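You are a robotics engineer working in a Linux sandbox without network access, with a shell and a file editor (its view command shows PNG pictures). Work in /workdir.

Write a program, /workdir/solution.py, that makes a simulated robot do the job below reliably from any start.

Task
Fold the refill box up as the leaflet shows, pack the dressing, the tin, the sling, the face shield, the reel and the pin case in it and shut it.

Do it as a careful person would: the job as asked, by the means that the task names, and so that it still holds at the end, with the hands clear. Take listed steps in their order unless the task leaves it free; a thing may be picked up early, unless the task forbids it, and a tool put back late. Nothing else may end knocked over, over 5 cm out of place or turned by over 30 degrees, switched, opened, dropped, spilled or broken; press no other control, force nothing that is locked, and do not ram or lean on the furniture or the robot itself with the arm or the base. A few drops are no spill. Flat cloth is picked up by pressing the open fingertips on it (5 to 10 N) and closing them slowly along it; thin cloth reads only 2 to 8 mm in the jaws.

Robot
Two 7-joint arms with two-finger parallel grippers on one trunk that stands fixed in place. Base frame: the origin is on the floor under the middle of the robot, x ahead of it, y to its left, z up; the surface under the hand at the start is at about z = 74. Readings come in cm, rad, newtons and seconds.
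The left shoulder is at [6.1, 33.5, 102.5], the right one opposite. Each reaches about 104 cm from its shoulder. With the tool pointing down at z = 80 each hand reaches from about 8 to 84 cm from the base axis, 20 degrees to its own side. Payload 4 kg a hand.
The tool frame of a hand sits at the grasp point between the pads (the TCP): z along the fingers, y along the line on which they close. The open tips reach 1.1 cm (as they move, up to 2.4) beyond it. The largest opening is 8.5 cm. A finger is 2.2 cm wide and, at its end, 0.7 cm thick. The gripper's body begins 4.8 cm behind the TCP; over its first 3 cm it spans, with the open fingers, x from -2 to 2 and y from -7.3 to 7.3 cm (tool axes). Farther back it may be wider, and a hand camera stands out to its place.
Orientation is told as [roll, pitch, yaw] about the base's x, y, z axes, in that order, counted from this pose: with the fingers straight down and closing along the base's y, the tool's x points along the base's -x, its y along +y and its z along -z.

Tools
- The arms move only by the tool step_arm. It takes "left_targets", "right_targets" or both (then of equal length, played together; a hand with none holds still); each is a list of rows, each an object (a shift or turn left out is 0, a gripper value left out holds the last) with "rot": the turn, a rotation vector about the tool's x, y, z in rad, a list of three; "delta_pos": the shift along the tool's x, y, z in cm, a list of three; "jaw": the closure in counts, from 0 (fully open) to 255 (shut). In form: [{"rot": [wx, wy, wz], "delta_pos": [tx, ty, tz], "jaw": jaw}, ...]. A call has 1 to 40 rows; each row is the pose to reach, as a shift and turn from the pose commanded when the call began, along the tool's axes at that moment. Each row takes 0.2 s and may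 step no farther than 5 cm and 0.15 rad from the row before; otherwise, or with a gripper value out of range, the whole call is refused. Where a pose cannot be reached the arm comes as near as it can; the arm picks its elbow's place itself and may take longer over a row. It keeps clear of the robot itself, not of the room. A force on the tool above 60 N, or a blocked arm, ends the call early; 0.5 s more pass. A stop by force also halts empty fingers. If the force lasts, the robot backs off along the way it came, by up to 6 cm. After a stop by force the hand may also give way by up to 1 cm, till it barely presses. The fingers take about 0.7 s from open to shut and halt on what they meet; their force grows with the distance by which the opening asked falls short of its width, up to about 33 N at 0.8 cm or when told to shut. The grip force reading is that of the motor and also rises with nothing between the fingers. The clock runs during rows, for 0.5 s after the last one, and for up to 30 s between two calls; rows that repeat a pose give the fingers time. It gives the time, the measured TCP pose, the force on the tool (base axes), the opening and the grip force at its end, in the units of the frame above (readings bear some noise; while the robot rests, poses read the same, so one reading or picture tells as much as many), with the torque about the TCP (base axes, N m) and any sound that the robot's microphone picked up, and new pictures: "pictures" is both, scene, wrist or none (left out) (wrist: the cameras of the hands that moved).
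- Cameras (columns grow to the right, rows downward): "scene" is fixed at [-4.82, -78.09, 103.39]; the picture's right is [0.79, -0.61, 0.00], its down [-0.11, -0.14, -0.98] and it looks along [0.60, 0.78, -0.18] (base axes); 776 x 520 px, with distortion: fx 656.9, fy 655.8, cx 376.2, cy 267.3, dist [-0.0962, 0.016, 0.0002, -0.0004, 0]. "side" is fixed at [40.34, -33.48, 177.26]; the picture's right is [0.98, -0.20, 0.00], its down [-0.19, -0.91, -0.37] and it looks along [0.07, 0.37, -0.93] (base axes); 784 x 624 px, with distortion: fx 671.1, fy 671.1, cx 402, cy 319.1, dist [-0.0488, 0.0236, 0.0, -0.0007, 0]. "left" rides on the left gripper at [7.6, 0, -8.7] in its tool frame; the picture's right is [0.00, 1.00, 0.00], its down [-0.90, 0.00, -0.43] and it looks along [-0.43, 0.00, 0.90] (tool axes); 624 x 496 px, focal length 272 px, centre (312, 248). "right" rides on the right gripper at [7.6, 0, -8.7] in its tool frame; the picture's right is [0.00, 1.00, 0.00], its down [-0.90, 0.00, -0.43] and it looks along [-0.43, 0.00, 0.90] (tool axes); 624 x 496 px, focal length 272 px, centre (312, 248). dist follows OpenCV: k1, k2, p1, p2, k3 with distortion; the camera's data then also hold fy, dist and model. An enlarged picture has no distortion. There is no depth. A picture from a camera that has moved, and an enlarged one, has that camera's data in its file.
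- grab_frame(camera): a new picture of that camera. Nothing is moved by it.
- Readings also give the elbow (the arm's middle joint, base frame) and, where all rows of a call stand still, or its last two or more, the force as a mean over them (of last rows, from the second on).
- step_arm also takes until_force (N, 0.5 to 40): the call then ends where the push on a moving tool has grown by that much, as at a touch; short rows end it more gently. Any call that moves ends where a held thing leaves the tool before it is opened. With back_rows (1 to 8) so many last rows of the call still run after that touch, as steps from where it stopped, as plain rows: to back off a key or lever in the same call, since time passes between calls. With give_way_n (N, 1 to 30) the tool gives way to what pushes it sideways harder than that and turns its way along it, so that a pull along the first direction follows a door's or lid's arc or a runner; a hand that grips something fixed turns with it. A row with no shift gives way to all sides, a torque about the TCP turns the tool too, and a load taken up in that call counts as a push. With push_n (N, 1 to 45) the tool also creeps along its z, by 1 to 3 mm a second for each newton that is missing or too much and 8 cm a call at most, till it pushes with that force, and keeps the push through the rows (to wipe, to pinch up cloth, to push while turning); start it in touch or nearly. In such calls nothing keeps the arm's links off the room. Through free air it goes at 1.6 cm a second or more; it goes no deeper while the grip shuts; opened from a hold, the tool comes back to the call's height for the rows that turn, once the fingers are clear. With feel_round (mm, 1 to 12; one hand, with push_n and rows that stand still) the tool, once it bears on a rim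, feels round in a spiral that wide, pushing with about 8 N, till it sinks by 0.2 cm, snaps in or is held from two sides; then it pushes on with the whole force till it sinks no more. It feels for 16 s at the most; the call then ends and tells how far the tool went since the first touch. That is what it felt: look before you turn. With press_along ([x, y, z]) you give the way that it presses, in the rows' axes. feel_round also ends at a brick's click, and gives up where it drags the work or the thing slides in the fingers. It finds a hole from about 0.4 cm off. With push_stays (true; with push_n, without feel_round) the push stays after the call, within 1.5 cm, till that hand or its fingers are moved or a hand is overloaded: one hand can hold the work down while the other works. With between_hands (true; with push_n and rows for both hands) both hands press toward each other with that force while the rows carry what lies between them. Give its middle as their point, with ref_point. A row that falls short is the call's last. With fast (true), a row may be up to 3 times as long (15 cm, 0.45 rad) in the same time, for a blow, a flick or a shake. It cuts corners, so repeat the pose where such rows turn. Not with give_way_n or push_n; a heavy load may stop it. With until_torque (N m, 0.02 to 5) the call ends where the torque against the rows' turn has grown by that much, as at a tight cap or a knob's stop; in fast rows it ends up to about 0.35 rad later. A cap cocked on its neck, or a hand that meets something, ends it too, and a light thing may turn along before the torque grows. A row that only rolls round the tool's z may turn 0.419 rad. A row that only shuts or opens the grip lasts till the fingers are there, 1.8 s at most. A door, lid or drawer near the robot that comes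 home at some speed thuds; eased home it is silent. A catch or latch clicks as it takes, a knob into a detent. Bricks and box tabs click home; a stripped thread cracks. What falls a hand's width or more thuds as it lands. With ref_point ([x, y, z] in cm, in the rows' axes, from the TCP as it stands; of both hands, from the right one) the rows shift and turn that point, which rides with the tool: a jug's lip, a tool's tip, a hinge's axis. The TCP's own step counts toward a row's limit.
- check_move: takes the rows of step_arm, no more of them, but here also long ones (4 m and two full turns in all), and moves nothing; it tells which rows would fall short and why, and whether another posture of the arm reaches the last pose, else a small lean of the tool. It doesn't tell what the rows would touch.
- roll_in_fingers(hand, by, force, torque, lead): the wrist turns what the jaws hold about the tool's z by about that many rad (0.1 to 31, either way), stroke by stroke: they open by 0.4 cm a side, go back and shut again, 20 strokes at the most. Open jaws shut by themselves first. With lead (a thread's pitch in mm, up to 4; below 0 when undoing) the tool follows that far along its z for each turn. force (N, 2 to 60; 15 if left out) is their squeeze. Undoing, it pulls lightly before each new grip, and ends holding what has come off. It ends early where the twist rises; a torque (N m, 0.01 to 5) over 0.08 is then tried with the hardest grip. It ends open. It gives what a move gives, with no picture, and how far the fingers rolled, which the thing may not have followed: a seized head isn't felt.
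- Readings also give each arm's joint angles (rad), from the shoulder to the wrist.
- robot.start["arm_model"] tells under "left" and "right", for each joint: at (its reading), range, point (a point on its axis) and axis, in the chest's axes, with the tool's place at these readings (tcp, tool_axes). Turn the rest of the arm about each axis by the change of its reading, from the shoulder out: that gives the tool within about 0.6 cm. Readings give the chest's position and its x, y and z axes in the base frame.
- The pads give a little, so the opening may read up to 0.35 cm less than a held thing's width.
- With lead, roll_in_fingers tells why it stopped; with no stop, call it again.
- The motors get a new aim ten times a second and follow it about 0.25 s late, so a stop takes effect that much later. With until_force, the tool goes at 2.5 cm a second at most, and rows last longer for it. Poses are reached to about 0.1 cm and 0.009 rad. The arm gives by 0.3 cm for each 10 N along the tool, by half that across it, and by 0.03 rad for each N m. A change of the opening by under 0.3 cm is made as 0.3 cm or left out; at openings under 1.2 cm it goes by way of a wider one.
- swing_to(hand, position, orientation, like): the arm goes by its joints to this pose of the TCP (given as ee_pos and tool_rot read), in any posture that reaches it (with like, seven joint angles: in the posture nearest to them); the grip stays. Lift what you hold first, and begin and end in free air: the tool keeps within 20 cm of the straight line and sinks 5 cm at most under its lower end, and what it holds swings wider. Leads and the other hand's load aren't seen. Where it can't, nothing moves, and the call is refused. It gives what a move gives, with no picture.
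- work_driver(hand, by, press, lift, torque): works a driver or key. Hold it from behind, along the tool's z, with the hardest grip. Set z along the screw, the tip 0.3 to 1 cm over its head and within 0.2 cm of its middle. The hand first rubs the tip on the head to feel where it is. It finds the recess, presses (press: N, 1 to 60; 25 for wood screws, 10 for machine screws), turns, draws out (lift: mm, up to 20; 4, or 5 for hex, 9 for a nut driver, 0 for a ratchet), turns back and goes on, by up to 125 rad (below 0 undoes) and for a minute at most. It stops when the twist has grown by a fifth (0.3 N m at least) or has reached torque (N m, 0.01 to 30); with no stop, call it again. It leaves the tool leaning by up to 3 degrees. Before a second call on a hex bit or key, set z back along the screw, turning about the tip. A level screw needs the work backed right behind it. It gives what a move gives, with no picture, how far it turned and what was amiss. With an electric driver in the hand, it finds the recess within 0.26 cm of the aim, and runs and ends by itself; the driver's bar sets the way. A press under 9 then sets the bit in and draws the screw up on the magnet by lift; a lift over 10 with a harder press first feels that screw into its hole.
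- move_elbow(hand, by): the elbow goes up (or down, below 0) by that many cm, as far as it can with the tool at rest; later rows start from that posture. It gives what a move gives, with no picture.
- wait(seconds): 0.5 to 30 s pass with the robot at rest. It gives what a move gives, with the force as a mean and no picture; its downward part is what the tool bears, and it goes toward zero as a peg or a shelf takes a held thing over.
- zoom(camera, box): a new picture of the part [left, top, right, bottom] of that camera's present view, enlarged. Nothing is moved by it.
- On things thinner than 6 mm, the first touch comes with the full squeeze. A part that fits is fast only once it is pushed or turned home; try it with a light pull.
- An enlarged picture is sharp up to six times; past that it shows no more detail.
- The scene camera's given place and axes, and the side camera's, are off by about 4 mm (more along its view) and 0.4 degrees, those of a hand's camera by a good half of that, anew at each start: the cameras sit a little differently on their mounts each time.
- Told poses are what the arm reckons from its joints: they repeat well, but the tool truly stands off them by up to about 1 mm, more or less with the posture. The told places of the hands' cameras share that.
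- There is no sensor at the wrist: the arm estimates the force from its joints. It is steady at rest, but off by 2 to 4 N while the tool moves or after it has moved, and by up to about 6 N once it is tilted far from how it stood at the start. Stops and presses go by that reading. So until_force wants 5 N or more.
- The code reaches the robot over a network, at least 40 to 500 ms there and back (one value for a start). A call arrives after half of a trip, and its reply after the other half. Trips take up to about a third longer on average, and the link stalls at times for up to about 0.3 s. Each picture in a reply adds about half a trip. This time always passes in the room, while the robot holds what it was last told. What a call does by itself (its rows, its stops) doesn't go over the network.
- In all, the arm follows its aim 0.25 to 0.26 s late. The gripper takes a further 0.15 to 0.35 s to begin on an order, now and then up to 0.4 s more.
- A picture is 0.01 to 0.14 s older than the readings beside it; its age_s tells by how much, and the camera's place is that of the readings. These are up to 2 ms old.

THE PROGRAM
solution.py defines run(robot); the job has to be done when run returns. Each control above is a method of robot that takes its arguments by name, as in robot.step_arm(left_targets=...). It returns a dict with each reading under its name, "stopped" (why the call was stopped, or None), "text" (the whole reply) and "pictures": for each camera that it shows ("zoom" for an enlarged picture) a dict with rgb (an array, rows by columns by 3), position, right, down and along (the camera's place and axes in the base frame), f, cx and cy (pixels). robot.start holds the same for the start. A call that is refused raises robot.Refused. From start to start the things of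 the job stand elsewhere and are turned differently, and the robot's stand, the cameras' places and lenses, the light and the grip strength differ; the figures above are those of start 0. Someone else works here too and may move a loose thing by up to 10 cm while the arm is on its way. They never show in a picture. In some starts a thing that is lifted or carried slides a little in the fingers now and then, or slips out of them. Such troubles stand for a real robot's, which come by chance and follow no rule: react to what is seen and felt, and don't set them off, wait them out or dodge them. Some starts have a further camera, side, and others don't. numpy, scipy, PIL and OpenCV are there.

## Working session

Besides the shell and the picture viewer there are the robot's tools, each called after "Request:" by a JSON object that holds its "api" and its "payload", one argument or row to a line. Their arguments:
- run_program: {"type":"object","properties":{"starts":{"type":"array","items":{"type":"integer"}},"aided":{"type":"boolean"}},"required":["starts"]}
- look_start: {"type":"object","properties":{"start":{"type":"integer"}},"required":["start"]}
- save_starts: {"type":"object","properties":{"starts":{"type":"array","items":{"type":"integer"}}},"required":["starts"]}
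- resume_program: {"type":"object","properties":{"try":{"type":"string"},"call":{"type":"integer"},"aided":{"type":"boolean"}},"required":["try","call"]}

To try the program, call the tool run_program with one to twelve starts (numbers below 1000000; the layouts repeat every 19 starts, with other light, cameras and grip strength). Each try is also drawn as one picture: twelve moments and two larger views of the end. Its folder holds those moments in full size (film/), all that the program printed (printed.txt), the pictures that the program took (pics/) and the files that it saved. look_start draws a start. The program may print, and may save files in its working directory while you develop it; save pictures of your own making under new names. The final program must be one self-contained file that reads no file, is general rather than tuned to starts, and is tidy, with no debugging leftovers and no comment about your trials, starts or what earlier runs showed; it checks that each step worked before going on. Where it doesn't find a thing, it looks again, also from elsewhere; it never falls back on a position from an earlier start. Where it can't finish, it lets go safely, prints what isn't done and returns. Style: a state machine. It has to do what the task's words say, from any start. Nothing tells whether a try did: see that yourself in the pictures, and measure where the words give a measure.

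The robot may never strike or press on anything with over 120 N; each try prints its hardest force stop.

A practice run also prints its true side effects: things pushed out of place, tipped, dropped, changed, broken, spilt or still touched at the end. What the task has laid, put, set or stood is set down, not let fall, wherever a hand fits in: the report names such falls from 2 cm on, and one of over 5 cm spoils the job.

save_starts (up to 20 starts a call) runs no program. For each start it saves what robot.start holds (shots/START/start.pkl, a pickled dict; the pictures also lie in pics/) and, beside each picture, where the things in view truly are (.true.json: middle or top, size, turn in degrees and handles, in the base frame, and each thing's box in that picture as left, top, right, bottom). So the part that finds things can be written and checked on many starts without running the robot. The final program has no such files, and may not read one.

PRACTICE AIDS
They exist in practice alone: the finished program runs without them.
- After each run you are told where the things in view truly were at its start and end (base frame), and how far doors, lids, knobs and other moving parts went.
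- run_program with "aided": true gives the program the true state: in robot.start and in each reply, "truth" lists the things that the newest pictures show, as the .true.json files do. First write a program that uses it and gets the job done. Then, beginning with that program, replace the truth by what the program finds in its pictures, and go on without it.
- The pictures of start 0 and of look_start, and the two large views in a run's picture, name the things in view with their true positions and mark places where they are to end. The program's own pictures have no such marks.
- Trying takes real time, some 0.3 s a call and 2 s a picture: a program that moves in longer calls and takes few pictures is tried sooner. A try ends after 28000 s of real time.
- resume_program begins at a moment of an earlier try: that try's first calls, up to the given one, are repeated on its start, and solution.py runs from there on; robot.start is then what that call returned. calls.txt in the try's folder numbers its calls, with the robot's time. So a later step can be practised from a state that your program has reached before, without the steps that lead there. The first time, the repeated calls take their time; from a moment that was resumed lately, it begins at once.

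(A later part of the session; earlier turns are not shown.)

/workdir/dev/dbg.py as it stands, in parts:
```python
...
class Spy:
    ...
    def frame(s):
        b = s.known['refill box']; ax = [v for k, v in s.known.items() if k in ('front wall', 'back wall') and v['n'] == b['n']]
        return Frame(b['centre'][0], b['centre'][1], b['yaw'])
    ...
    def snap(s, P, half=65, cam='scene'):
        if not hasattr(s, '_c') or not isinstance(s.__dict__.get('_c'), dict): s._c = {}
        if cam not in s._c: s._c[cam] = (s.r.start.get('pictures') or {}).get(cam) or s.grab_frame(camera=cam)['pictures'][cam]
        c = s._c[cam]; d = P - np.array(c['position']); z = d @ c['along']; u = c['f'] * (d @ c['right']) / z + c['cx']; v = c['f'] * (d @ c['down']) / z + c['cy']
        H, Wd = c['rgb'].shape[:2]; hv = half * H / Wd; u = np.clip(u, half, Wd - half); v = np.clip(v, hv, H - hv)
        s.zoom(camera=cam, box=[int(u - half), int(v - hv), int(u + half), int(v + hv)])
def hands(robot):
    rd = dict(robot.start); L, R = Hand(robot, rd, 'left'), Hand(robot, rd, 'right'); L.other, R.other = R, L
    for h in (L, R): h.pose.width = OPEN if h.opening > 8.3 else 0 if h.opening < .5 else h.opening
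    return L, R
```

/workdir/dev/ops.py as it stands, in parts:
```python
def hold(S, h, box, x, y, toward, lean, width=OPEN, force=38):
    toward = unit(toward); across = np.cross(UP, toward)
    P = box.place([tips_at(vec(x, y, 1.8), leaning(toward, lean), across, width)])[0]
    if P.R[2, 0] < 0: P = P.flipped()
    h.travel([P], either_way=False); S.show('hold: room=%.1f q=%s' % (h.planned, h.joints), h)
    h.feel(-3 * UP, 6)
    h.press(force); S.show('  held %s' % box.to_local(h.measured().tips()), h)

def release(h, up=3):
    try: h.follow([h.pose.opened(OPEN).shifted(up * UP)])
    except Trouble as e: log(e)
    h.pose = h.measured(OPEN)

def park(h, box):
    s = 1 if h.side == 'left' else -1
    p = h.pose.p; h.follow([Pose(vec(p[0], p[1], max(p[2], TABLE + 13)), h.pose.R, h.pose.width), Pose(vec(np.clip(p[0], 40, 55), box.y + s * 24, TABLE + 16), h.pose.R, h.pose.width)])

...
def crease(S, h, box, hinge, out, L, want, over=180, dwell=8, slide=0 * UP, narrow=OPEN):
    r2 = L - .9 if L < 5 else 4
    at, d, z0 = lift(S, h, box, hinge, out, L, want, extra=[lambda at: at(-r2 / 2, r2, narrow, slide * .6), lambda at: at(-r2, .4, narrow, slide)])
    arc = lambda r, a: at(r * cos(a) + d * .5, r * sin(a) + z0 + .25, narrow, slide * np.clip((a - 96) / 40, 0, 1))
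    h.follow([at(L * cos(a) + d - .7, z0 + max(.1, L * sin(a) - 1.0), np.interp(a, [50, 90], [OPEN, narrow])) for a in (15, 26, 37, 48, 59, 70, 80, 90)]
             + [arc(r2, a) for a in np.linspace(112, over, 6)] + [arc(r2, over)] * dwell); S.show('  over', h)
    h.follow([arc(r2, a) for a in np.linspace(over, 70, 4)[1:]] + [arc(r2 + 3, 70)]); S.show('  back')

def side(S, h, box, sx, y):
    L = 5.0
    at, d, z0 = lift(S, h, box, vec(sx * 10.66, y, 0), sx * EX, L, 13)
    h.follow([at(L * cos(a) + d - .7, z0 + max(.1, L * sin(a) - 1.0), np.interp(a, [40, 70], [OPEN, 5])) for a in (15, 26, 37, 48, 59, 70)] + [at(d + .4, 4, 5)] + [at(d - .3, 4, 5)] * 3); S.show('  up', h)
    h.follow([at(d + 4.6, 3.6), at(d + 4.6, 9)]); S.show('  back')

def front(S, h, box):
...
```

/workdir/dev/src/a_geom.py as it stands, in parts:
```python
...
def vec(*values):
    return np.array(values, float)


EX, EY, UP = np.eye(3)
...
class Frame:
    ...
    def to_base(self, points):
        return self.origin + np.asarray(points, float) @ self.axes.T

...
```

```bash
cd /workdir && cat dev/src/b_hand.py dev/dbg.py dev/ops.py dev/e9.py dev/x.sh dev/mk.sh dev/fake.py dev/l.sh
```

```text
# ---------------------------------------------------------------- moving the hands

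class Trouble(Exception):
    """A step did not come out as it should."""


class Hand:
    """One arm with its gripper. Keeps the commanded pose, from which rows are counted."""

    def __init__(self, robot, readings, side):
        self.robot, self.readings, self.side = robot, readings, side
        self.arm = Kinematics(readings, side)
        self.other = None
        self.pose = self.measured(OPEN)

    def measured(self, width=None):
        R = Rotation.from_euler('xyz', self.readings[self.side + '_tool_rot']).as_matrix() @ TOOL_DOWN
        return Pose(np.array(self.readings[self.side + '_ee_pos']), R, self.pose.width if width is None else width)

    @property
    def joints(self):
        return np.array(self.readings[self.side + '_joint angles'])

    @property
    def opening(self):
        return self.readings[self.side + '_grip_width']

    @property
    def force(self):
        return np.array(self.readings[self.side + '_wrist_force'])

    def row(self, pose):
        return {'delta_pos': (self.pose.R.T @ (pose.p - self.pose.p)).tolist(),
                'rot': rotvec(self.pose.R.T @ pose.R).tolist(),
                'jaw': jaw_counts(pose.width)}

    def follow(self, poses, step=4.9, angle=0.148, **options):
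        """Pass through the poses, each with its fingers the way round that lies nearest."""
        path = [self.pose]
        for pose in poses:
            pose = pose if pose.R[:, 1] @ path[-1].R[:, 1] > 0 else pose.flipped()
            path += between(path[-1], pose, step, angle)
        for first in range(1, len(path), 40):
            part = path[first:first + 40]
            reply = self.robot.step_arm(**{self.side + '_targets': [self.row(q) for q in part]}, **options)
            self.readings.update(reply)
            self.pose = part[-1]
            here = self.measured()
            astray = np.linalg.norm(here.p - self.pose.p) > 1.5 or np.linalg.norm(rotvec(here.R.T @ self.pose.R)) > 0.12
            if reply['stopped'] or 'push_n' in options:
                self.pose = Pose(here.p, here.R if astray else self.pose.R, here.width)
            elif astray:
                self.pose = here
                raise Trouble(f'the {self.side} hand fell short')
            if reply['stopped']:
                if 'until_force' not in options:
                    raise Trouble(f'the {self.side} hand was stopped: {reply["stopped"]}')
                break
        return reply

    def shift(self, by, **options):
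        return self.follow([self.pose.shifted(by)], **options)

    def feel(self, by, force=5):
        """Shift until something is touched; tells whether it was."""
        return bool(self.shift(by, until_force=force)['stopped'])

    def press(self, force):
        """Bear straight down with this force until the hand is moved again."""
        self.follow([self.pose] * 3, push_n=force, push_stays=True, press_along=(self.pose.R.T @ -UP).tolist())

    def room(self, poses):
        """Least distance from the other arm along the poses; None where they are out of reach."""
        other = self.other.arm.balls(self.other.pose, self.other.joints)
        q, least = self.joints, np.inf
        for pose in poses:
            q = self.arm.solve(pose, q)
            if q is None:
                return None
            least = min(least, gap(self.arm.balls(pose, q), other))
        return least

    def flight(self, goal, height, long_way, detour):
        """Poses that rise to the height, cross over while turning and come down at the goal."""
        a, level = self.pose, max(TABLE + height, min(self.pose.p[2], goal.p[2]))
        start, end = (vec(q.p[0], q.p[1], max(q.p[2], level)) for q in (a, goal))
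        axis = np.cross(a.R[:, 2], goal.R[:, 2])
        tilt = axis / max(np.linalg.norm(axis), 1e-9) * np.arccos(np.clip(a.R[:, 2] @ goal.R[:, 2], -1, 1))
        roll = rotvec((turn(tilt) @ a.R).T @ goal.R)[2]
        roll -= 2 * np.pi * np.sign(roll) * long_way
        length = np.linalg.norm(end - start) + 2 * np.linalg.norm(detour)
        count = int(max(length / 4.8, np.hypot(roll, np.linalg.norm(tilt)) / 0.145)) + 1
        crossing = [Pose(start + (end - start) * t + detour * np.sin(np.pi * t),
                         turn(tilt * t) @ a.R @ turn(UP * roll * t), goal.width)
                    for t in np.arange(1, count + 1) / count]
        return [Pose(start, a.R, a.width)] + crossing + [goal]

    def travel(self, work, height=12, either_way=True, **options):
        """Go through free air to the first of these poses, turned so that all of them can be reached."""
        aside = EY if self.side == 'left' else -EY
        best = None
        for detour in (0 * UP, 10 * aside, 20 * aside + 5 * UP):
            for poses in (work, [q.flipped() for q in work])[:1 + either_way]:
                for long_way in (False, True):
                    path = self.flight(poses[0], height, long_way, detour)
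                    room = self.room(path[1:-1:2] + poses)
                    if room is not None:
                        merit = 25 * min(room, 2.5) - len(path)
                        if best is None or merit > best[0]:
                            best = merit, room, path
            if best and best[1] > 1.5:
                break
        if best is None or best[1] < -0.5:
            raise Trouble(f'no free way for the {self.side} hand')
        self.planned = best[1]
        return self.follow(best[2], **options)


def jaw_counts(width):
    return int(round(np.clip(255 * (1 - width / OPEN), 0, 255)))


# ---- development only
np.set_printoptions(precision=2, suppress=True, linewidth=200)
_log = open('log.txt', 'w')
def log(*a): print(*a, file=_log, flush=True)
class Spy:
    def __init__(s, robot):
        s.r = robot; s.start = robot.start; s.Refused = robot.Refused; s.n = 0; s.truth = robot.start.get('truth'); s.last = dict(robot.start); s.known = {}; s.note()
        if 'arm_model' not in s.start: s.start = {**s.start, **MODEL}
    def note(s):
        for x in s.truth or []: s.known[x['name'].replace('refill box ', '')] = dict(x, n=s.n)
    def __getattr__(s, name):
        def f(**kw):
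            r = getattr(s.r, name)(**kw); s.n += 1; s.last.update(r)
            if r.get('truth'): s.truth = r['truth']; s.note()
            ex = [l for l in r['text'].split('\n') if not l.startswith(('time', 'left_', 'right_', 'chest', 'left joints', 'right joints')) and 'times; it has' not in l and 'force on the tool changed' not in l and l.strip() and name not in ('zoom', 'grab_frame')]
            if ex: log('      (%d %s)' % (s.n, name), ' / '.join(ex)[:300])
            return r
        return f
    def frame(s):
        b = s.known['refill box']; ax = [v for k, v in s.known.items() if k in ('front wall', 'back wall') and v['n'] == b['n']]
        return Frame(b['centre'][0], b['centre'][1], b['yaw'])
    def angles(s):
        ab = lambda k: ''.join(w[0] for w in k.split()).upper()
        t = ' '.join(f"{ab(k)}={v['now']:.0f}" + ('' if v['n'] >= s.known['refill box']['n'] else '?') for k, v in sorted(s.known.items()) if 'now' in v and abs(v['now']) > .5)
        b = s.known.get('refill box')
        return t + (f" box={b['centre']},{b['yaw']:.0f},{b['tilt']}" if b else '')
    def show(s, tag, *hands):
        log(f"[{s.n}] {tag} t={s.last['time']:.0f}", *(f"|{h.side[0]} e={h.measured().p - h.pose.p} F={h.force} w={h.opening:.2f}" for h in hands), s.angles() if s.truth else '')
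    def snap(s, P, half=65, cam='scene'):
        if not hasattr(s, '_c') or not isinstance(s.__dict__.get('_c'), dict): s._c = {}
        if cam not in s._c: s._c[cam] = (s.r.start.get('pictures') or {}).get(cam) or s.grab_frame(camera=cam)['pictures'][cam]
        c = s._c[cam]; d = P - np.array(c['position']); z = d @ c['along']; u = c['f'] * (d @ c['right']) / z + c['cx']; v = c['f'] * (d @ c['down']) / z + c['cy']
        H, Wd = c['rgb'].shape[:2]; hv = half * H / Wd; u = np.clip(u, half, Wd - half); v = np.clip(v, hv, H - hv)
        s.zoom(camera=cam, box=[int(u - half), int(v - hv), int(u + half), int(v + hv)])
def hands(robot):
    rd = dict(robot.start); L, R = Hand(robot, rd, 'left'), Hand(robot, rd, 'right'); L.other, R.other = R, L
    for h in (L, R): h.pose.width = OPEN if h.opening > 8.3 else 0 if h.opening < .5 else h.opening
    return L, R
def hold(S, h, box, x, y, toward, lean, width=OPEN, force=38):
    toward = unit(toward); across = np.cross(UP, toward)
    P = box.place([tips_at(vec(x, y, 1.8), leaning(toward, lean), across, width)])[0]
    if P.R[2, 0] < 0: P = P.flipped()
    h.travel([P], either_way=False); S.show('hold: room=%.1f q=%s' % (h.planned, h.joints), h)
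    h.feel(-3 * UP, 6)
    h.press(force); S.show('  held %s' % box.to_local(h.measured().tips()), h)

def release(h, up=3):
    try: h.follow([h.pose.opened(OPEN).shifted(up * UP)])
    except Trouble as e: log(e)
    h.pose = h.measured(OPEN)

def park(h, box):
    s = 1 if h.side == 'left' else -1
    p = h.pose.p; h.follow([Pose(vec(p[0], p[1], max(p[2], TABLE + 13)), h.pose.R, h.pose.width), Pose(vec(np.clip(p[0], 40, 55), box.y + s * 24, TABLE + 16), h.pose.R, h.pose.width)])

def lift(S, h, box, hinge, out, L, want, first=40, extra=()):
    z = leaning(out, 4)
    def at(x, zz, w=OPEN, s=0 * UP): return box.place([finger_at(hinge + out * x + UP * zz + s, z, out, w)])[0]
    h.travel([at(L + .8, 1.2), at(L / 2, L * .8), at(0, L - 1)] + [f(at) for f in extra]); S.show('lift: room=%.1f q=%s' % (h.planned, h.joints), h)
    p0 = h.pose
    h.feel(-2.2 * UP); z0 = 1.2 + (h.pose.p - p0.p)[2] + .02
    x = L - .085 * want
    for i in range(4):
        h.follow([at(x, z0)] * 2); f = h.force @ box.axes @ out
        e = L + .8 + (box.axes.T @ (h.measured().p - p0.p)) @ out
        S.show('  z0=%.2f pre=%.2f e=%.2f f=%.1f' % (z0, L - x, e - L, f), h)
        if f > want - 1.5: break
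        x -= min(.7, (want - f) * .12)
    d = e - L
    h.follow([at(x - L + L * cos(a), z0 + L * sin(a) - a / 200) for a in np.linspace(0, first, 5)[1:]]); S.show('  first', h)
    h.follow([at(L * cos(first) + d + 1, z0 + L * sin(first)), at(e + .5, z0 + 1.2), at(e + .4, z0 + .1)])
    return at, d, z0

def crease(S, h, box, hinge, out, L, want, over=180, dwell=8, slide=0 * UP, narrow=OPEN):
    r2 = L - .9 if L < 5 else 4
    at, d, z0 = lift(S, h, box, hinge, out, L, want, extra=[lambda at: at(-r2 / 2, r2, narrow, slide * .6), lambda at: at(-r2, .4, narrow, slide)])
    arc = lambda r, a: at(r * cos(a) + d * .5, r * sin(a) + z0 + .25, narrow, slide * np.clip((a - 96) / 40, 0, 1))
    h.follow([at(L * cos(a) + d - .7, z0 + max(.1, L * sin(a) - 1.0), np.interp(a, [50, 90], [OPEN, narrow])) for a in (15, 26, 37, 48, 59, 70, 80, 90)]
             + [arc(r2, a) for a in np.linspace(112, over, 6)] + [arc(r2, over)] * dwell); S.show('  over', h)
    h.follow([arc(r2, a) for a in np.linspace(over, 70, 4)[1:]] + [arc(r2 + 3, 70)]); S.show('  back')

def side(S, h, box, sx, y):
    L = 5.0
    at, d, z0 = lift(S, h, box, vec(sx * 10.66, y, 0), sx * EX, L, 13)
    h.follow([at(L * cos(a) + d - .7, z0 + max(.1, L * sin(a) - 1.0), np.interp(a, [40, 70], [OPEN, 5])) for a in (15, 26, 37, 48, 59, 70)] + [at(d + .4, 4, 5)] + [at(d - .3, 4, 5)] * 3); S.show('  up', h)
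    h.follow([at(d + 4.6, 3.6), at(d + 4.6, 9)]); S.show('  back')

def front(S, h, box):
    L = 5.05
    at, d, z0 = lift(S, h, box, vec(0, -12.9, 0), -EY, L, 12, first=55)
    F = lambda y, z, lean: box.place([finger_at(vec(0, y - d, z), leaning(-EY, lean), -EY, OPEN)])[0]
    h.follow([at(L * cos(a) + d - .7, z0 + max(.1, L * sin(a) - 1.0)) for a in (15, 26, 37, 48, 59)]); S.show('  60', h)
    h.follow([F(-12.5, 5.5, 10), F(-10.5, 6, 18)], step=1); S.show('  p3', h); S.snap(box.to_base(vec(0, -8, 4)), 80, 'side')
    h.follow([F(-9.7, 3.6, 25)] + [F(-7.6, 3.8, 25)] * 3, step=1); S.show('  p5', h); S.snap(box.to_base(vec(0, -8, 4)), 80, 'side')
    h.follow([F(-12.5, 3, 25), F(-16, 6.5, 25), F(-17, 12, 25)]); S.show('  back')
def run(robot):
    S = Spy(robot); L, R = hands(S); box = S.frame()
    ear = lambda h, sx, sy: crease(S, h, S.frame(), vec(sx * (13.8 if sy > 0 else 12.9), sy * 7.33, 0), sy * EY, 5.78, 8, over=172, dwell=0, narrow=5)
    hold(S, L, box, 0, 1, vec(-.2, 1, 0), 15)
    ear(R, -1, -1); ear(R, 1, -1)
    release(L); park(L, box)
    hold(S, R, S.frame(), -1.5, -2, vec(0, -1, 0), 28)
    ear(L, -1, 1); ear(L, 1, 1)
    side(S, L, S.frame(), 1, 3.3)
    park(L, box); release(R); hold(S, R, S.frame(), 2, -2, vec(0, -1, 0), 28, width=6)
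    side(S, L, S.frame(), -1, 3.3)
    park(L, box); release(R); park(R, box)
    hold(S, L, S.frame(), 0, 2, vec(0, 1, 0), 20, width=6)
    front(S, R, S.frame())
    S.snap(box.to_base(vec(0, 0, 2)), 110)
#!/bin/bash
cd /workdir; dev/mk.sh dev/src/a_geom.py dev/src/b_hand.py dev/model.py dev/dbg.py dev/ops.py "$@"
#!/bin/bash
cd /workdir; cat "$@" > solution.py; python3 -c "import ast;ast.parse(open('/workdir/solution.py').read())"
"""Kinematic stand-in for the robot: follows rows exactly, touches stop half way."""
import pickle, json, sys, os, numpy as np
from scipy.spatial.transform import Rotation as Rot
class Fake:
    class Refused(Exception): pass
    def __init__(s, k, M):
        s.start = pickle.load(open(f'/workdir/shots/{k}/start.pkl', 'rb')); s.M = M
        s.start['truth'] = json.load(open(f'/workdir/shots/{k}/pics/000_side.true.json'))['things']
        s.st = dict(s.start); s.kin = {h: M.Kinematics(s.start, h) for h in ('left', 'right')}
    def step_arm(s, **kw):
        s.st['stopped'] = None
        for h in ('left', 'right'):
            rows = kw.get(h + '_targets')
            if not rows: continue
            assert len(rows) <= 40
            p = np.array(s.st[h + '_ee_pos']); R = Rot.from_euler('xyz', s.st[h + '_tool_rot']).as_matrix() @ s.M.TOOL_DOWN; q = np.array(s.st[h + '_joint angles'])
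            for r in rows:
                d = np.array(r['delta_pos'])
                if 'until_force' in kw: d = d * .5; s.st['stopped'] = 'touch'
                P = s.M.Pose(p + R @ d, R @ Rot.from_rotvec(r['rot']).as_matrix(), 0)
                q2 = s.kin[h].solve(P, q)
                if q2 is None: print('  FAKE: short', h, P.p, q); break
                q = q2; s.st['time'] += .2
                s.st[h + '_ee_pos'] = P.p.tolist(); s.st[h + '_tool_rot'] = Rot.from_matrix(P.R @ s.M.TOOL_DOWN).as_euler('xyz').tolist(); s.st[h + '_joint angles'] = q.tolist(); s.st[h + '_grip_width'] = 8.5 * (1 - r['jaw'] / 255)
        s.st['time'] += .8
        return dict(s.st, text='')
    def zoom(s, **kw): return dict(text='')
    def wait(s, seconds): return dict(s.st, text='')
if __name__ == '__main__':
    os.chdir('/workdir/tmp'); sys.path.insert(0, '/workdir'); import solution as M
    M.run(Fake(int(sys.argv[1]), M))
#!/bin/bash
cd /workdir; d=$(ls -d runs/* | tail -1); cut -c1-${1:-190} $d/log.txt | sed 's/e=\[0. 0. 0.\] //g; s/  */ /g'; ls $d/pics/*zoom.png >/dev/null 2>&1 && python3 dev/sheet.py - 'pics/*zoom.png' ${2:-3} ${3:-520}; date
```

View /workdir/start0/pics/000_side.png

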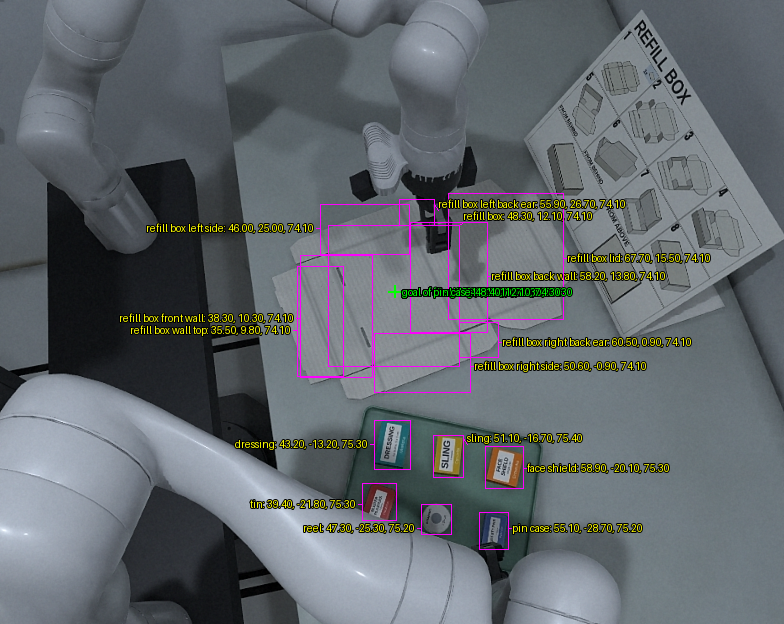

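```bash
cd /workdir && ls runs/002_start0 runs/003_start10 runs/003_start10/pics tmp | head -80; cat dev/rect.py dev/sheet.py
```

```text
runs/002_start0:
calls.txt
film
film.png
pics
printed.txt
solution.py

runs/003_start10:
calls.txt
film
film.png
pics
printed.txt
solution.py

runs/003_start10/pics:
000_left.json
000_left.png
000_right.json
000_right.png
000_scene.json
000_scene.png
000_side.json
000_side.png
001_zoom.json
001_zoom.png
002_zoom.json
002_zoom.png
003_zoom.json
003_zoom.png

tmp:
a.png
b.png
log.txt
maps.py
q.py
sides_a.png
sides_b.png
import json,cv2,numpy as np,sys,glob
def load(p):
    c=json.load(open(p.replace('.png','.json'))); c['rgb']=cv2.imread(p); return c
def proj(c,P):
    d=P-np.array(c['position']); z=d@np.array(c['along'])
    x=d@np.array(c['right'])/z; y=d@np.array(c['down'])/z
    if 'dist' in c:
        k1,k2,p1,p2,k3=c['dist']; r=x*x+y*y; f=1+k1*r+k2*r*r
        x,y=x*f+2*p1*x*y+p2*(r+2*x*x),y*f+p1*(r+2*y*y)+2*p2*x*y
    return c['f']*x+c['cx'],c.get('fy',c['f'])*y+c['cy']
def rect(c,cen,yaw,z,xr,yr,s):
    X,Y=np.meshgrid(np.arange(xr[0],xr[1],1/s),np.arange(yr[1],yr[0],-1/s)); a=np.radians(yaw)
    P=np.stack([cen[0]+X*np.cos(a)-Y*np.sin(a),cen[1]+X*np.sin(a)+Y*np.cos(a),X*0+z],-1)
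    u,v=proj(c,P)
    return cv2.remap(c['rgb'],u.astype('f4')-.5,v.astype('f4')-.5,cv2.INTER_LINEAR)
import sys,glob,cv2,numpy as np
d=sys.argv[1] if len(sys.argv)>1 and sys.argv[1]!='-' else sorted(glob.glob('/workdir/runs/*'))[-1]
pat=sys.argv[2] if len(sys.argv)>2 else 'pics/*zoom.png'
cols=int(sys.argv[3]) if len(sys.argv)>3 else 3
w=int(sys.argv[4]) if len(sys.argv)>4 else 520
fs=sorted(glob.glob(d+'/'+pat))
if len(sys.argv)>5: fs=eval('fs['+sys.argv[5]+']')
ims=[]
for f in fs:
    im=cv2.imread(f); im=cv2.convertScaleAbs(im,alpha=min(2.5,215/np.percentile(im,97)))
    im=cv2.resize(im,(w,int(w*im.shape[0]/im.shape[1])),interpolation=cv2.INTER_AREA); cv2.putText(im,f.split('/')[-1][:-4],(3,14),0,.5,(0,0,255),1); ims.append(im)
H=max(i.shape[0] for i in ims); ims=[np.pad(i,((0,H-i.shape[0]),(0,0),(0,0))) for i in ims]
while len(ims)%cols: ims.append(ims[0]*0)
cv2.imwrite('/workdir/tmp/b.png',np.vstack([np.hstack(ims[i:i+cols]) for i in range(0,len(ims),cols)]))
```

```bash
cd /workdir && python3 dev/sheet.py runs/003_start10 'pics/*zoom.png' 2 780; ls runs/002_start0/pics
```

```text
000_left.json
000_left.png
000_right.json
000_right.png
000_scene.json
000_scene.png
000_side.json
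000_side.png
001_zoom.json
001_zoom.png
002_zoom.json
002_zoom.png
003_zoom.json
003_zoom.png
004_zoom.json
004_zoom.png
005_zoom.json
005_zoom.png
006_zoom.json
006_zoom.png
007_zoom.json
007_zoom.png
```

View /workdir/tmp/b.png

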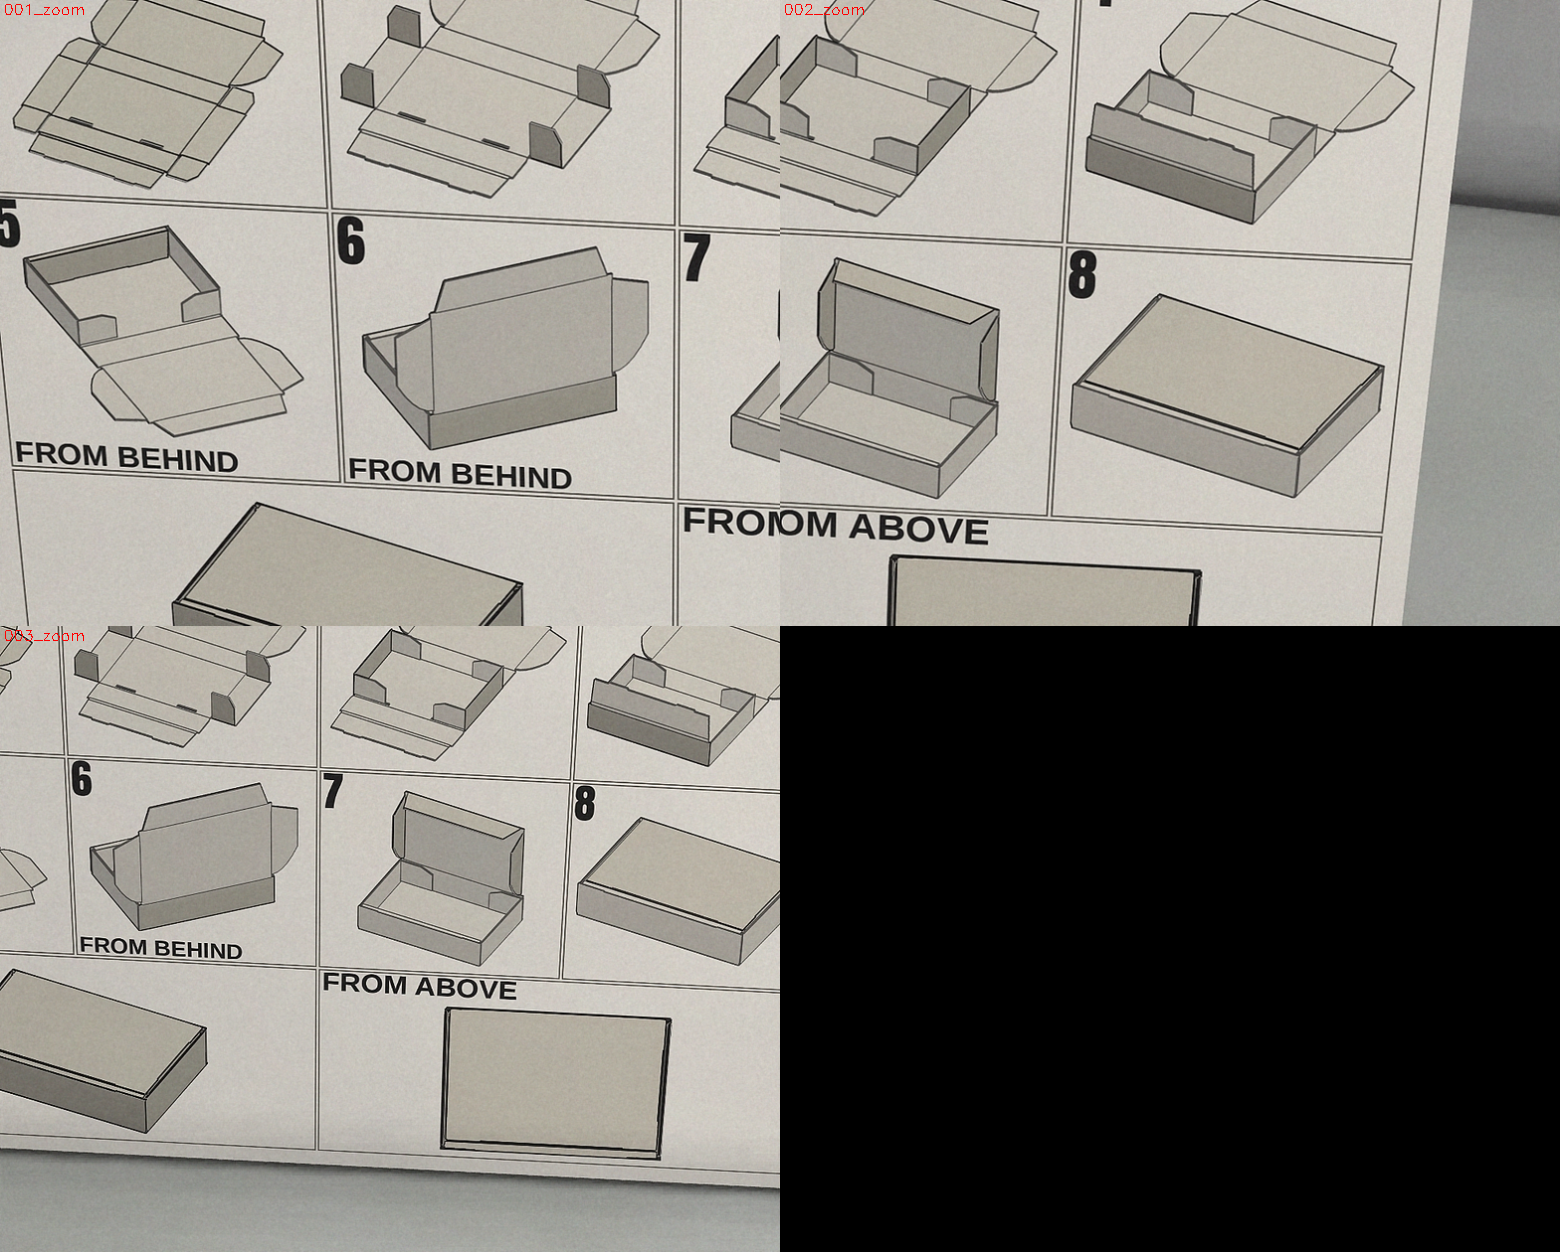

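```bash
cd /workdir && cat > dev/e9.py <<'EOF'
def run(robot):
    S = Spy(robot); L, R = hands(S); box = S.frame()
    ear = lambda h, sx, sy: crease(S, h, S.frame(), vec(sx * (13.8 if sy > 0 else 12.9), sy * 7.33, 0), sy * EY, 5.78, 8, over=172, dwell=0, narrow=5)
    hold(S, L, box, 0, 1, vec(.2, 1, 0), 15)
    ear(R, -1, -1)
    release(L); park(L, box)
    hold(S, R, S.frame(), -3, -1, vec(-.6, -.8, 0), 30)
    ear(L, 1, -1); ear(L, 1, 1)
    side(S, L, S.frame(), 1, 3.3)
    park(L, box); release(R); hold(S, R, S.frame(), -1, -2, vec(0, -1, 0), 28, width=6)
    ear(L, -1, 1)
    side(S, L, S.frame(), -1, 3.3)
    park(L, box); release(R); park(R, box)
    hold(S, L, S.frame(), 0, 2, vec(0, 1, 0), 20, width=6)
    front(S, R, S.frame())
    S.snap(box.to_base(vec(0, 0, 2)), 110)
EOF
dev/x.sh dev/e9.py && python3 dev/fake.py 10; grep -h room tmp/log.txt | cut -c1-120
```

```text
[1] hold: room=24.5 q=[-0.04  0.8  -0.23  1.74 -0.16  0.65  1.79] t=3 |l e=[0. 0. 0.] F=[0. 0. 0.] w=8.50  box=[51.7, 18
[4] lift: room=2.9 q=[ 0.39  1.05 -0.92  1.58  0.96  0.94  1.52] t=9 |r e=[ 0.  0. -0.] F=[0. 0. 0.] w=8.50  box=[51.7, 
[16] hold: room=13.7 q=[ 0.77  0.88 -0.13  1.66  0.66  0.1  -0.56] t=31 |r e=[0. 0. 0.] F=[0. 0. 0.] w=8.50  box=[51.7, 
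[19] lift: room=2.6 q=[ 0.29  1.09 -0.34  1.01  0.4   1.12  2.52] t=37 |l e=[0. 0. 0.] F=[0. 0. 0.] w=8.50  box=[51.7, 1
[29] lift: room=3.5 q=[-0.16  1.02 -0.42  1.24  0.35  0.95  2.88] t=53 |l e=[ 0. -0.  0.] F=[0. 0. 0.] w=8.50  box=[51.7
[39] lift: room=1.1 q=[ 0.17  1.   -0.04  1.17  0.02  1.04  1.39] t=70 |l e=[0. 0. 0.] F=[0. 0. 0.] w=8.50  box=[51.7, 1
[51] hold: room=12.1 q=[ 0.23  1.14 -0.86  1.4   0.7   0.57  0.43] t=89 |r e=[0. 0. 0.] F=[0. 0. 0.] w=6.00  box=[51.7, 
[54] lift: room=4.0 q=[-0.18  0.62 -0.33  2.26  0.4   0.31  2.68] t=95 |l e=[ 0. -0.  0.] F=[0. 0. 0.] w=8.50  box=[51.7
[64] lift: room=0.4 q=[ 0.69  0.63  0.49  2.25 -0.83  0.36 -1.06] t=117 |l e=[0. 0. 0.] F=[0. 0. 0.] w=8.50  box=[51.7, 
[77] hold: room=16.6 q=[-0.12  0.78 -0.22  1.81 -0.35  0.59  1.84] t=141 |l e=[-0.  0. -0.] F=[0. 0. 0.] w=6.00  box=[51Traceback (most recent call last):
  File "/workdir/dev/fake.py", line 31, in <module>
    M.run(Fake(int(sys.argv[1]), M))
    ~~~~~^^^^^^^^^^^^^^^^^^^^^^^^^^^
  File "/workdir/solution.py", line 412, in run
    front(S, R, S.frame())
    ~~~~~^^^^^^^^^^^^^^^^^
  File "/workdir/solution.py", line 392, in front
    at, d, z0 = lift(S, h, box, vec(0, -12.9, 0), -EY, L, 12, first=55)
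                ~~~~^^^^^^^^^^^^^^^^^^^^^^^^^^^^^^^^^^^^^^^^^^^^^^^^^^^
  File "/workdir/solution.py", line 361, in lift
    h.travel([at(L + .8, 1.2), at(L / 2, L * .8), at(0, L - 1)] + [f(at) for f in extra]); S.show('lift: room=%.1f q=%s' % (h.planned, h.joints), h)
    ~~~~~~~~^^^^^^^^^^^^^^^^^^^^^^^^^^^^^^^^^^^^^^^^^^^^^^^^^^^^^^^^^^^^^^^^^^^^^^^^^^^^^
  File "/workdir/solution.py", line 293, in travel
    raise Trouble(f'no free way for the {self.side} hand')
solution.Trouble: no free way for the right hand
```

```bash
cd /workdir && sed -i 's/hold(S, L, S.frame(), 0, 2, vec(0, 1, 0), 20, width=6)/hold(S, L, S.frame(), 0, 3.5, vec(0, 1, 0), 25, width=6)/' dev/e9.py && dev/x.sh dev/e9.py && python3 dev/fake.py 10; grep -h room tmp/log.txt | cut -c1-120 | tail -2
```

```text
[77] hold: room=19.1 q=[-0.23  0.8  -0.25  1.8  -0.44  0.63  2.01] t=141 |l e=[-0. -0.  0.] F=[0. 0. 0.] w=6.00  box=[51
[80] lift: room=1.5 q=[ 0.45  0.96 -0.38  1.36  0.35  0.85 -0.92] t=147 |r e=[ 0. -0.  0.] F=[0. 0. 0.] w=8.50  box=[51.
```

Request:
{"api": "run_program", "payload": {
  "starts": [10],
  "aided": true
}}

```text
start 10: the program ran to its end; ended at 167 s after 78 calls; force stops 0; side effects: rf is still touched; picture: runs/018_start10/film.png
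truly, at the start (base frame, cm): refill box middle [51.7, 18.5, 74.1], turned -1.0 degrees; dressing middle [55.0, -10.3, 75.3], turned 68.0 degrees; refill box inside top [51.7, 18.7, 74.3], turned -1.0 degrees; tin middle [51.2, -18.8, 75.3], turned 61.0 degrees; sling middle [62.9, -13.7, 75.4], turned 71.0 degrees; face shield middle [70.8, -17.2, 75.3], turned 63.0 degrees; reel middle [59.1, -22.3, 75.2], turned 64.0 degrees; pin case middle [66.9, -25.8, 75.2], turned 67.0 degrees; refill box left front ear middle [38.5, 8.4, 74.1], turned to -0.0 degrees (shut 90.0, open 0.0); refill tray middle [61.0, -18.0, 74.6], turned 66.0 degrees; refill box front wall middle [51.6, 8.4, 74.1], turned to -0.0 degrees (shut 90.0, open 0.0); refill box left side middle [38.6, 18.7, 74.1], turned to 0.0 degrees (shut 90.0, open 0.0); refill box wall top middle [51.6, 5.6, 74.1], turned to -0.0 degrees (shut 90.0, open 0.0); refill box inner wall middle [51.5, 2.9, 74.1], turned to -0.0 degrees (shut 90.0, open 0.0); refill box left back ear middle [38.8, 28.7, 74.1], turned to 0.0 degrees (shut 90.0, open 0.0); refill box back wall middle [51.9, 28.6, 74.1], turned to -0.0 degrees (shut 90.0, open 0.0)
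truly, at the end (base frame, cm): refill box middle [52.7, 18.8, 74.1], turned -2.0 degrees; dressing middle [55.0, -10.3, 75.3], turned 68.0 degrees; refill box inside top [52.7, 19.0, 74.3], turned -2.0 degrees; tin middle [51.2, -18.8, 75.3], turned 61.0 degrees; sling middle [62.9, -13.7, 75.4], turned 71.0 degrees; face shield middle [70.8, -17.2, 75.3], turned 63.0 degrees; reel middle [59.1, -22.3, 75.2], turned 64.0 degrees; pin case middle [66.9, -25.8, 75.2], turned 67.0 degrees; refill box back wall middle [53.0, 28.9, 74.1], turned to 0.0 degrees (shut 90.0, open 0.0); refill box inner wall middle [52.3, 5.9, 78.0], turned to 21.7 degrees (shut 90.0, open 0.0); refill box right back ear middle [63.3, 25.9, 77.8], turned to 88.3 degrees (shut 90.0, open 0.0); refill box left back ear middle [42.6, 26.5, 77.8], turned to 88.3 degrees (shut 90.0, open 0.0); refill box right side middle [65.0, 18.4, 75.9], turned to 46.3 degrees (shut 90.0, open 0.0); refill box left side middle [40.3, 19.2, 75.9], turned to 46.1 degrees (shut 90.0, open 0.0); refill box wall top middle [52.3, 6.2, 75.3], turned to 55.3 degrees (shut 90.0, open 0.0); refill box front wall middle [52.4, 8.7, 74.5], turned to 9.3 degrees (shut 90.0, open 0.0)
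truly, parts that move: refill box left front ear turns from 90 (shut) to 0 (open) degrees: -0 at the start, -0 to 172 on the way, 93.9 at the end; refill box front wall turns from 90 (shut) to 0 (open) degrees: -0 at the start, -0 to 31.8 on the way, 9.3 at the end; refill box left side turns from 90 (shut) to 0 (open) degrees: 0 at the start, 0 to 91.9 on the way, 46.1 at the end; refill box wall top turns from 90 (shut) to 0 (open) degrees: -0 at the start, -0 to 105.3 on the way, 55.3 at the end; refill box inner wall turns from 90 (shut) to 0 (open) degrees: -0 at the start, -0 to 44.3 on the way, 21.7 at the end; refill box left back ear turns from 90 (shut) to 0 (open) degrees: 0 at the start, 0 to 172 on the way, 88.3 at the end; refill box back wall turns from 90 (shut) to 0 (open) degrees: -0 at the start, -0 to -0 on the way, 0 at the end; refill box right side turns from 90 (shut) to 0 (open) degrees: 0 at the start, 0 to 92 on the way, 46.3 at the end
```

```bash
cd /workdir && dev/l.sh 200 3 520
```

```text
[1] hold: room=24.5 q=[-0.04 0.8 -0.24 1.74 -0.15 0.65 1.78] t=3 |l e=[-0.06 0.05 -0.09] F=[-1.5 -0.6 -0.3] w=8.52 box=[51.7, 18.5, 74.1],-1,0
[3] held [-0. 1.01 0.42] t=6 |l F=[-9.5 1.6 32.9] w=8.60 box=[51.7, 18.5, 74.1],-1,0
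[4] lift: room=2.9 q=[ 0.39 1.05 -0.92 1.58 0.96 0.94 1.52] t=11 |r e=[ 0.07 -0.04 0.03] F=[0. 0.7 0.1] w=8.52 box=[51.7, 18.5, 74.1],-1,0
[6] z0=0.08 pre=0.68 e=-0.02 f=12.2 t=14 |r e=[ 0.12 -0.66 -0.08] F=[ -1.7 -12.2 3.3] w=8.56 box=[51.8, 18.6, 74.1],-1,0
[7] first t=15 |r e=[ 0.13 -0.48 0.24] F=[-0.9 -9.7 8.2] w=8.56 LFE=40 box=[51.8, 18.6, 74.1],-1,0
[9] over t=21 |r e=[0.03 0.12 0.03] F=[0.6 1.1 3.9] w=5.04 LFE=172 box=[51.9, 18.6, 74.1],-1,0
[10] back t=23 LFE=88 box=[51.9, 18.6, 74.1],-1,0
the left hand fell short
[13] hold: room=13.8 q=[ 0.77 0.89 -0.13 1.65 0.61 0.11 -0.51] t=32 |r e=[-0.02 0.07 -0.08] F=[0.1 0.3 0.8] w=8.52 LFE=88 box=[51.8, 18.6, 74.2],-1,0
[15] held [-2.84 -0.72 0.83] t=35 |r F=[-4.6 -5.6 25.2] w=8.56 LFE=88 box=[51.9, 18.7, 74.1],-1,0
[16] lift: room=2.1 q=[ 0.27 1.1 -0.36 1.01 0.42 1.13 2.51] t=39 |l e=[-0.02 0.1 0.11] F=[-0.2 -0.7 -0.6] w=8.52 LFE=88 box=[52.0, 18.8, 74.1],-1,0
[18] z0=-0.04 pre=0.68 e=-0.32 f=6.5 t=42 |l e=[ 0.03 -0.36 0.07] F=[ 2.6 -6.5 0.1] w=8.52 LFE=88 RFE=1 box=[52.1, 19.1, 74.1],-1,0
[19] z0=-0.04 pre=0.87 e=-0.40 f=7.1 t=43 |l e=[ 0.05 -0.46 0.05] F=[ 3.3 -7.2 0.8] w=8.52 LFE=88 RFE=1 box=[52.1, 19.1, 74.1],-1,0
[20] first t=45 |l e=[ 0.03 -0.4 0.17] F=[ 1.1 -5.7 2.3] w=8.56 LFE=88 RFE=39 box=[52.1, 19.2, 74.1],-1,0
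[22] over t=50 |l e=[ 0.01 0.02 -0.04] F=[ 0.6 -1.4 1.2] w=5.04 LFE=88 RFE=172 box=[52.1, 19.2, 74.1],0,0
[23] back t=52 LFE=88 RFE=89 box=[52.1, 19.2, 74.1],0,0
[24] lift: room=3.7 q=[-0.18 1.02 -0.45 1.23 0.38 0.96 2.86] t=54 |l e=[ 0.06 -0.03 0.06] F=[ 0.2 -0.4 -0.5] w=8.52 LFE=88 RFE=89? box=[52.1, 19.2, 74.1],0,0
[26] z0=-0.02 pre=0.68 e=-0.34 f=4.7 t=57 |l e=[0. 0.34 0.03] F=[0.1 4.7 0.4] w=8.52 LFE=88 RBE=1 RFE=89? box=[52.1, 19.2, 74.1],-1,0
[27] z0=-0.02 pre=1.08 e=-0.39 f=8.3 t=58 |l e=[0.04 0.69 0.02] F=[0.6 8.3 0.3] w=8.52 LFE=88 RBE=1 RFE=89? box=[52.1, 19.2, 74.1],-1,0
[28] first t=60 |l e=[0.05 0.45 0.27] F=[-0.3 6.6 3.7] w=8.56 LFE=88 RBE=44 RFE=89? box=[52.2, 19.2, 74.1],-1,0
[30] over t=65 |l e=[-0.06 -0.01 -0. ] F=[ 0.1 -0.8 1.6] w=5.00 LFE=88 RBE=172 RFE=89 box=[52.2, 19.2, 74.1],-1,0
[31] back t=67 LFE=88 RBE=89 RFE=89? box=[52.2, 19.2, 74.1],-1,0
[32] lift: room=1.7 q=[ 0.13 1.01 -0.1 1.15 0.08 1.05 1.36] t=70 |l e=[-0.04 0.01 -0.01] F=[-0.6 -0.2 -0.1] w=8.48 LFE=88 RBE=88 RFE=89 box=[52.2, 19.2, 74.1],-1,0
[34] z0=-0.02 pre=1.10 e=-0.33 f=12.2 t=74 |l e=[ 0.77 -0.02 0.41] F=[12.2 -1.2 -0.6] w=8.56 LFE=88 RBE=88 RFE=89 RS=6 box=[52.2, 19.2, 74.1],-1,0
[35] first t=75 |l e=[0.53 0.04 0.31] F=[ 8.4 -0.3 1. ] w=8.56 LFE=88 RBE=88 RFE=89 RS=44 box=[52.2, 19.2, 74.1],-1,0
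[37] up t=80 |l e=[ 0.36 0.08 -0.01] F=[ 9.4 -0.7 -3.8] w=5.16 LFE=88 RBE=88 RFE=89 RS=92 box=[52.2, 19.2, 74.1],-1,0
[38] back t=81 LFE=88 RBE=88 RFE=89 RS=47 box=[52.2, 19.2, 74.1],-1,0
the right hand fell short
[41] hold: room=11.8 q=[ 0.25 1.13 -0.83 1.4 0.65 0.55 0.46] t=88 |r e=[-0.05 0.13 0.06] F=[0.2 0.8 1.4] w=6.00 LFE=88 RBE=88? RFE=89 RS=47 box=[51.9, 18.8, 74.2],-1,0
[43] held [-0.91 -1.84 0.77] t=91 |r F=[-3.7 -4.6 24.1] w=6.40 LFE=88 RBE=88? RFE=89 RS=46 box=[51.9, 18.8, 74.1],-1,0
[44] lift: room=4.0 q=[-0.23 0.63 -0.38 2.25 0.48 0.33 2.61] t=95 |l e=[-0.03 -0.04 0.01] F=[-0.1 -0.6 -0.2] w=8.52 LFE=88 RBE=88? RFE=89 RS=46? box=[51.9, 18.8, 74.1],-1,0
[46] z0=0.01 pre=0.68 e=-0.25 f=10.2 t=98 |l e=[ 0.04 0.43 -0.04] F=[-0.2 10.2 0.7] w=8.52 LFE=88 RBE=88? RFE=89 RS=46? box=[51.9, 18.8, 74.1],-1,0
[47] first t=100 |l e=[0.04 0.25 0.17] F=[-0.7 7.6 4.4] w=8.56 LBE=42 LFE=88 RBE=88? RFE=89 RS=46? box=[51.9, 18.8, 74.1],-1,0
[49] over t=105 |l e=[ 0.02 -0.06 0.04] F=[-0.2 -0.8 1.7] w=5.00 LBE=172 LFE=88 RBE=88? RFE=89 RS=46? box=[51.9, 18.8, 74.1],-1,0
[50] back t=107 LBE=89 LFE=88 RBE=88? RFE=89 RS=46? box=[51.9, 18.9, 74.1],-1,0
[51] lift: room=0.4 q=[ 0.61 0.61 0.4 2.25 -0.71 0.32 -1.17] t=115 |l e=[-0.07 -0.03 -0. ] F=[-1.5 -1.1 0.7] w=8.48 LBE=88 LFE=88 RBE=88? RFE=89 RS=46? box=[51.9, 18.9, 74.1],-1,0
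[53] z0=0.04 pre=1.10 e=-0.43 f=10.3 t=118 |l e=[-0.68 0.09 -0.13] F=[-10.3 0.9 1.9] w=8.56 LBE=88 LFE=88 RBE=88? RFE=89 RS=46? box=[52.1, 18.9, 74.1],-1,0
[54] z0=0.04 pre=1.43 e=-0.61 f=10.7 t=119 |l e=[-0.82 0.11 -0.17] F=[-10.7 1.9 1.4] w=8.56 LBE=88 LFE=88 RBE=88? RFE=89 RS=46? box=[52.3, 19.0, 74.1],-1,0
[55] z0=0.04 pre=1.70 e=-0.85 f=10.7 t=120 |l e=[-0.85 0.15 -0.16] F=[-10.6 3. 1.6] w=8.56 LBE=88 LFE=88 RBE=88? RFE=88 RS=46? box=[52.5, 19.0, 74.1],-1,0
[56] z0=0.04 pre=1.98 e=-1.08 f=13.0 t=122 |l e=[-0.9 0.13 -0.19] F=[-12.9 3. 2.9] w=8.56 LBE=88 LFE=88 RBE=88? RFE=88 RS=46? box=[52.7, 19.0, 74.1],-2,0
[57] first t=123 |l e=[-0.89 0.13 -0.08] F=[-13.7 2.1 5.1] w=8.56 LBE=88 LFE=88 LS=40 RBE=88? RFE=88 RS=46? box=[52.8, 19.0, 74.1],-2,0
[59] up t=128 |l e=[-0.36 0.05 -0.14] F=[-6.8 -0.1 0.3] w=5.12 LBE=88 LFE=88 LS=92 RBE=88? RFE=88 RS=46? box=[52.8, 19.0, 74.1],-2,0
[60] back t=129 LBE=88 LFE=88 LS=46 RBE=88? RFE=88 RS=46? box=[52.8, 19.0, 74.1],-2,0
the right hand fell short
[64] hold: room=19.4 q=[-0.28 0.84 -0.33 1.75 -0.33 0.65 1.93] t=142 |l e=[-0.04 -0.09 -0.13] F=[-2. -1.7 0.7] w=6.04 LBE=88 LFE=88 LS=46 RBE=88 RFE=88 RS=46 box=[52.6, 18.7, 74.2],-2,0
[66] held [0.12 3.38 0.52] t=146 |l F=[-5.7 1.9 31.4] w=6.52 LBE=88 LFE=88? LS=46 RBE=88 RFE=88 RS=46 box=[52.6, 18.7, 74.1],-2,0
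[67] lift: room=1.6 q=[ 0.48 0.96 -0.33 1.33 0.28 0.85 -0.88] t=151 |r e=[-0.05 0.08 -0.03] F=[-0.2 1.1 1.7] w=8.52 LBE=88 LFE=88 LS=46? RBE=88 RFE=88 RS=46? box=[52.6, 18.7, 74.1],-2,0
[69] z0=0.11 pre=1.02 e=-0.14 f=12.5 t=154 |r e=[ 0.08 -0.88 -0.1 ] F=[ -2. -12.4 3.3] w=8.56 LBE=88 LFE=88 LS=46? RBE=88 RFE=88 RS=46? box=[52.6, 18.7, 74.1],-2,0
[70] first t=155 |r e=[ 0.18 -0.57 0.34] F=[-0.7 -9.1 8.6] w=8.56 IW=37 LBE=88 LFE=88 LS=46? RBE=88 RFE=88 RS=46? WT=23 box=[52.7, 18.8, 74.1],-2,0
[72] 60 t=159 |r e=[ 0.1 -0.25 0.1 ] F=[-1.1 -4.5 3.4] w=8.56 FW=6 IW=38 LBE=88 LFE=88 LS=46? RBE=88 RFE=88 RS=46? WT=22 box=[52.7, 18.8, 74.1],-2,0
[73] p3 t=161 |r e=[ 0.08 -0.2 0.07] F=[ 0.2 -4.7 3.8] w=8.56 FW=32 IW=44 LBE=88 LFE=88 LS=46? RBE=88 RFE=88 RS=46? WT=41 box=[52.7, 18.8, 74.1],-2,0
[75] p5 t=164 |r e=[ 0.12 -0.39 -0.09] F=[ 0.2 -7.1 1.5] w=8.52 FW=19 IW=40 LBE=88 LFE=94 LS=46? RBE=88 RFE=94 RS=46? WT=105 box=[52.7, 18.8, 74.1],-2,0
[77] back t=167 FW=9 IW=22 LBE=88 LFE=94? LS=46 RBE=88 RFE=94? RS=46 WT=55 box=[52.7, 18.8, 74.1],-2,0
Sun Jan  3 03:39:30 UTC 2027
```

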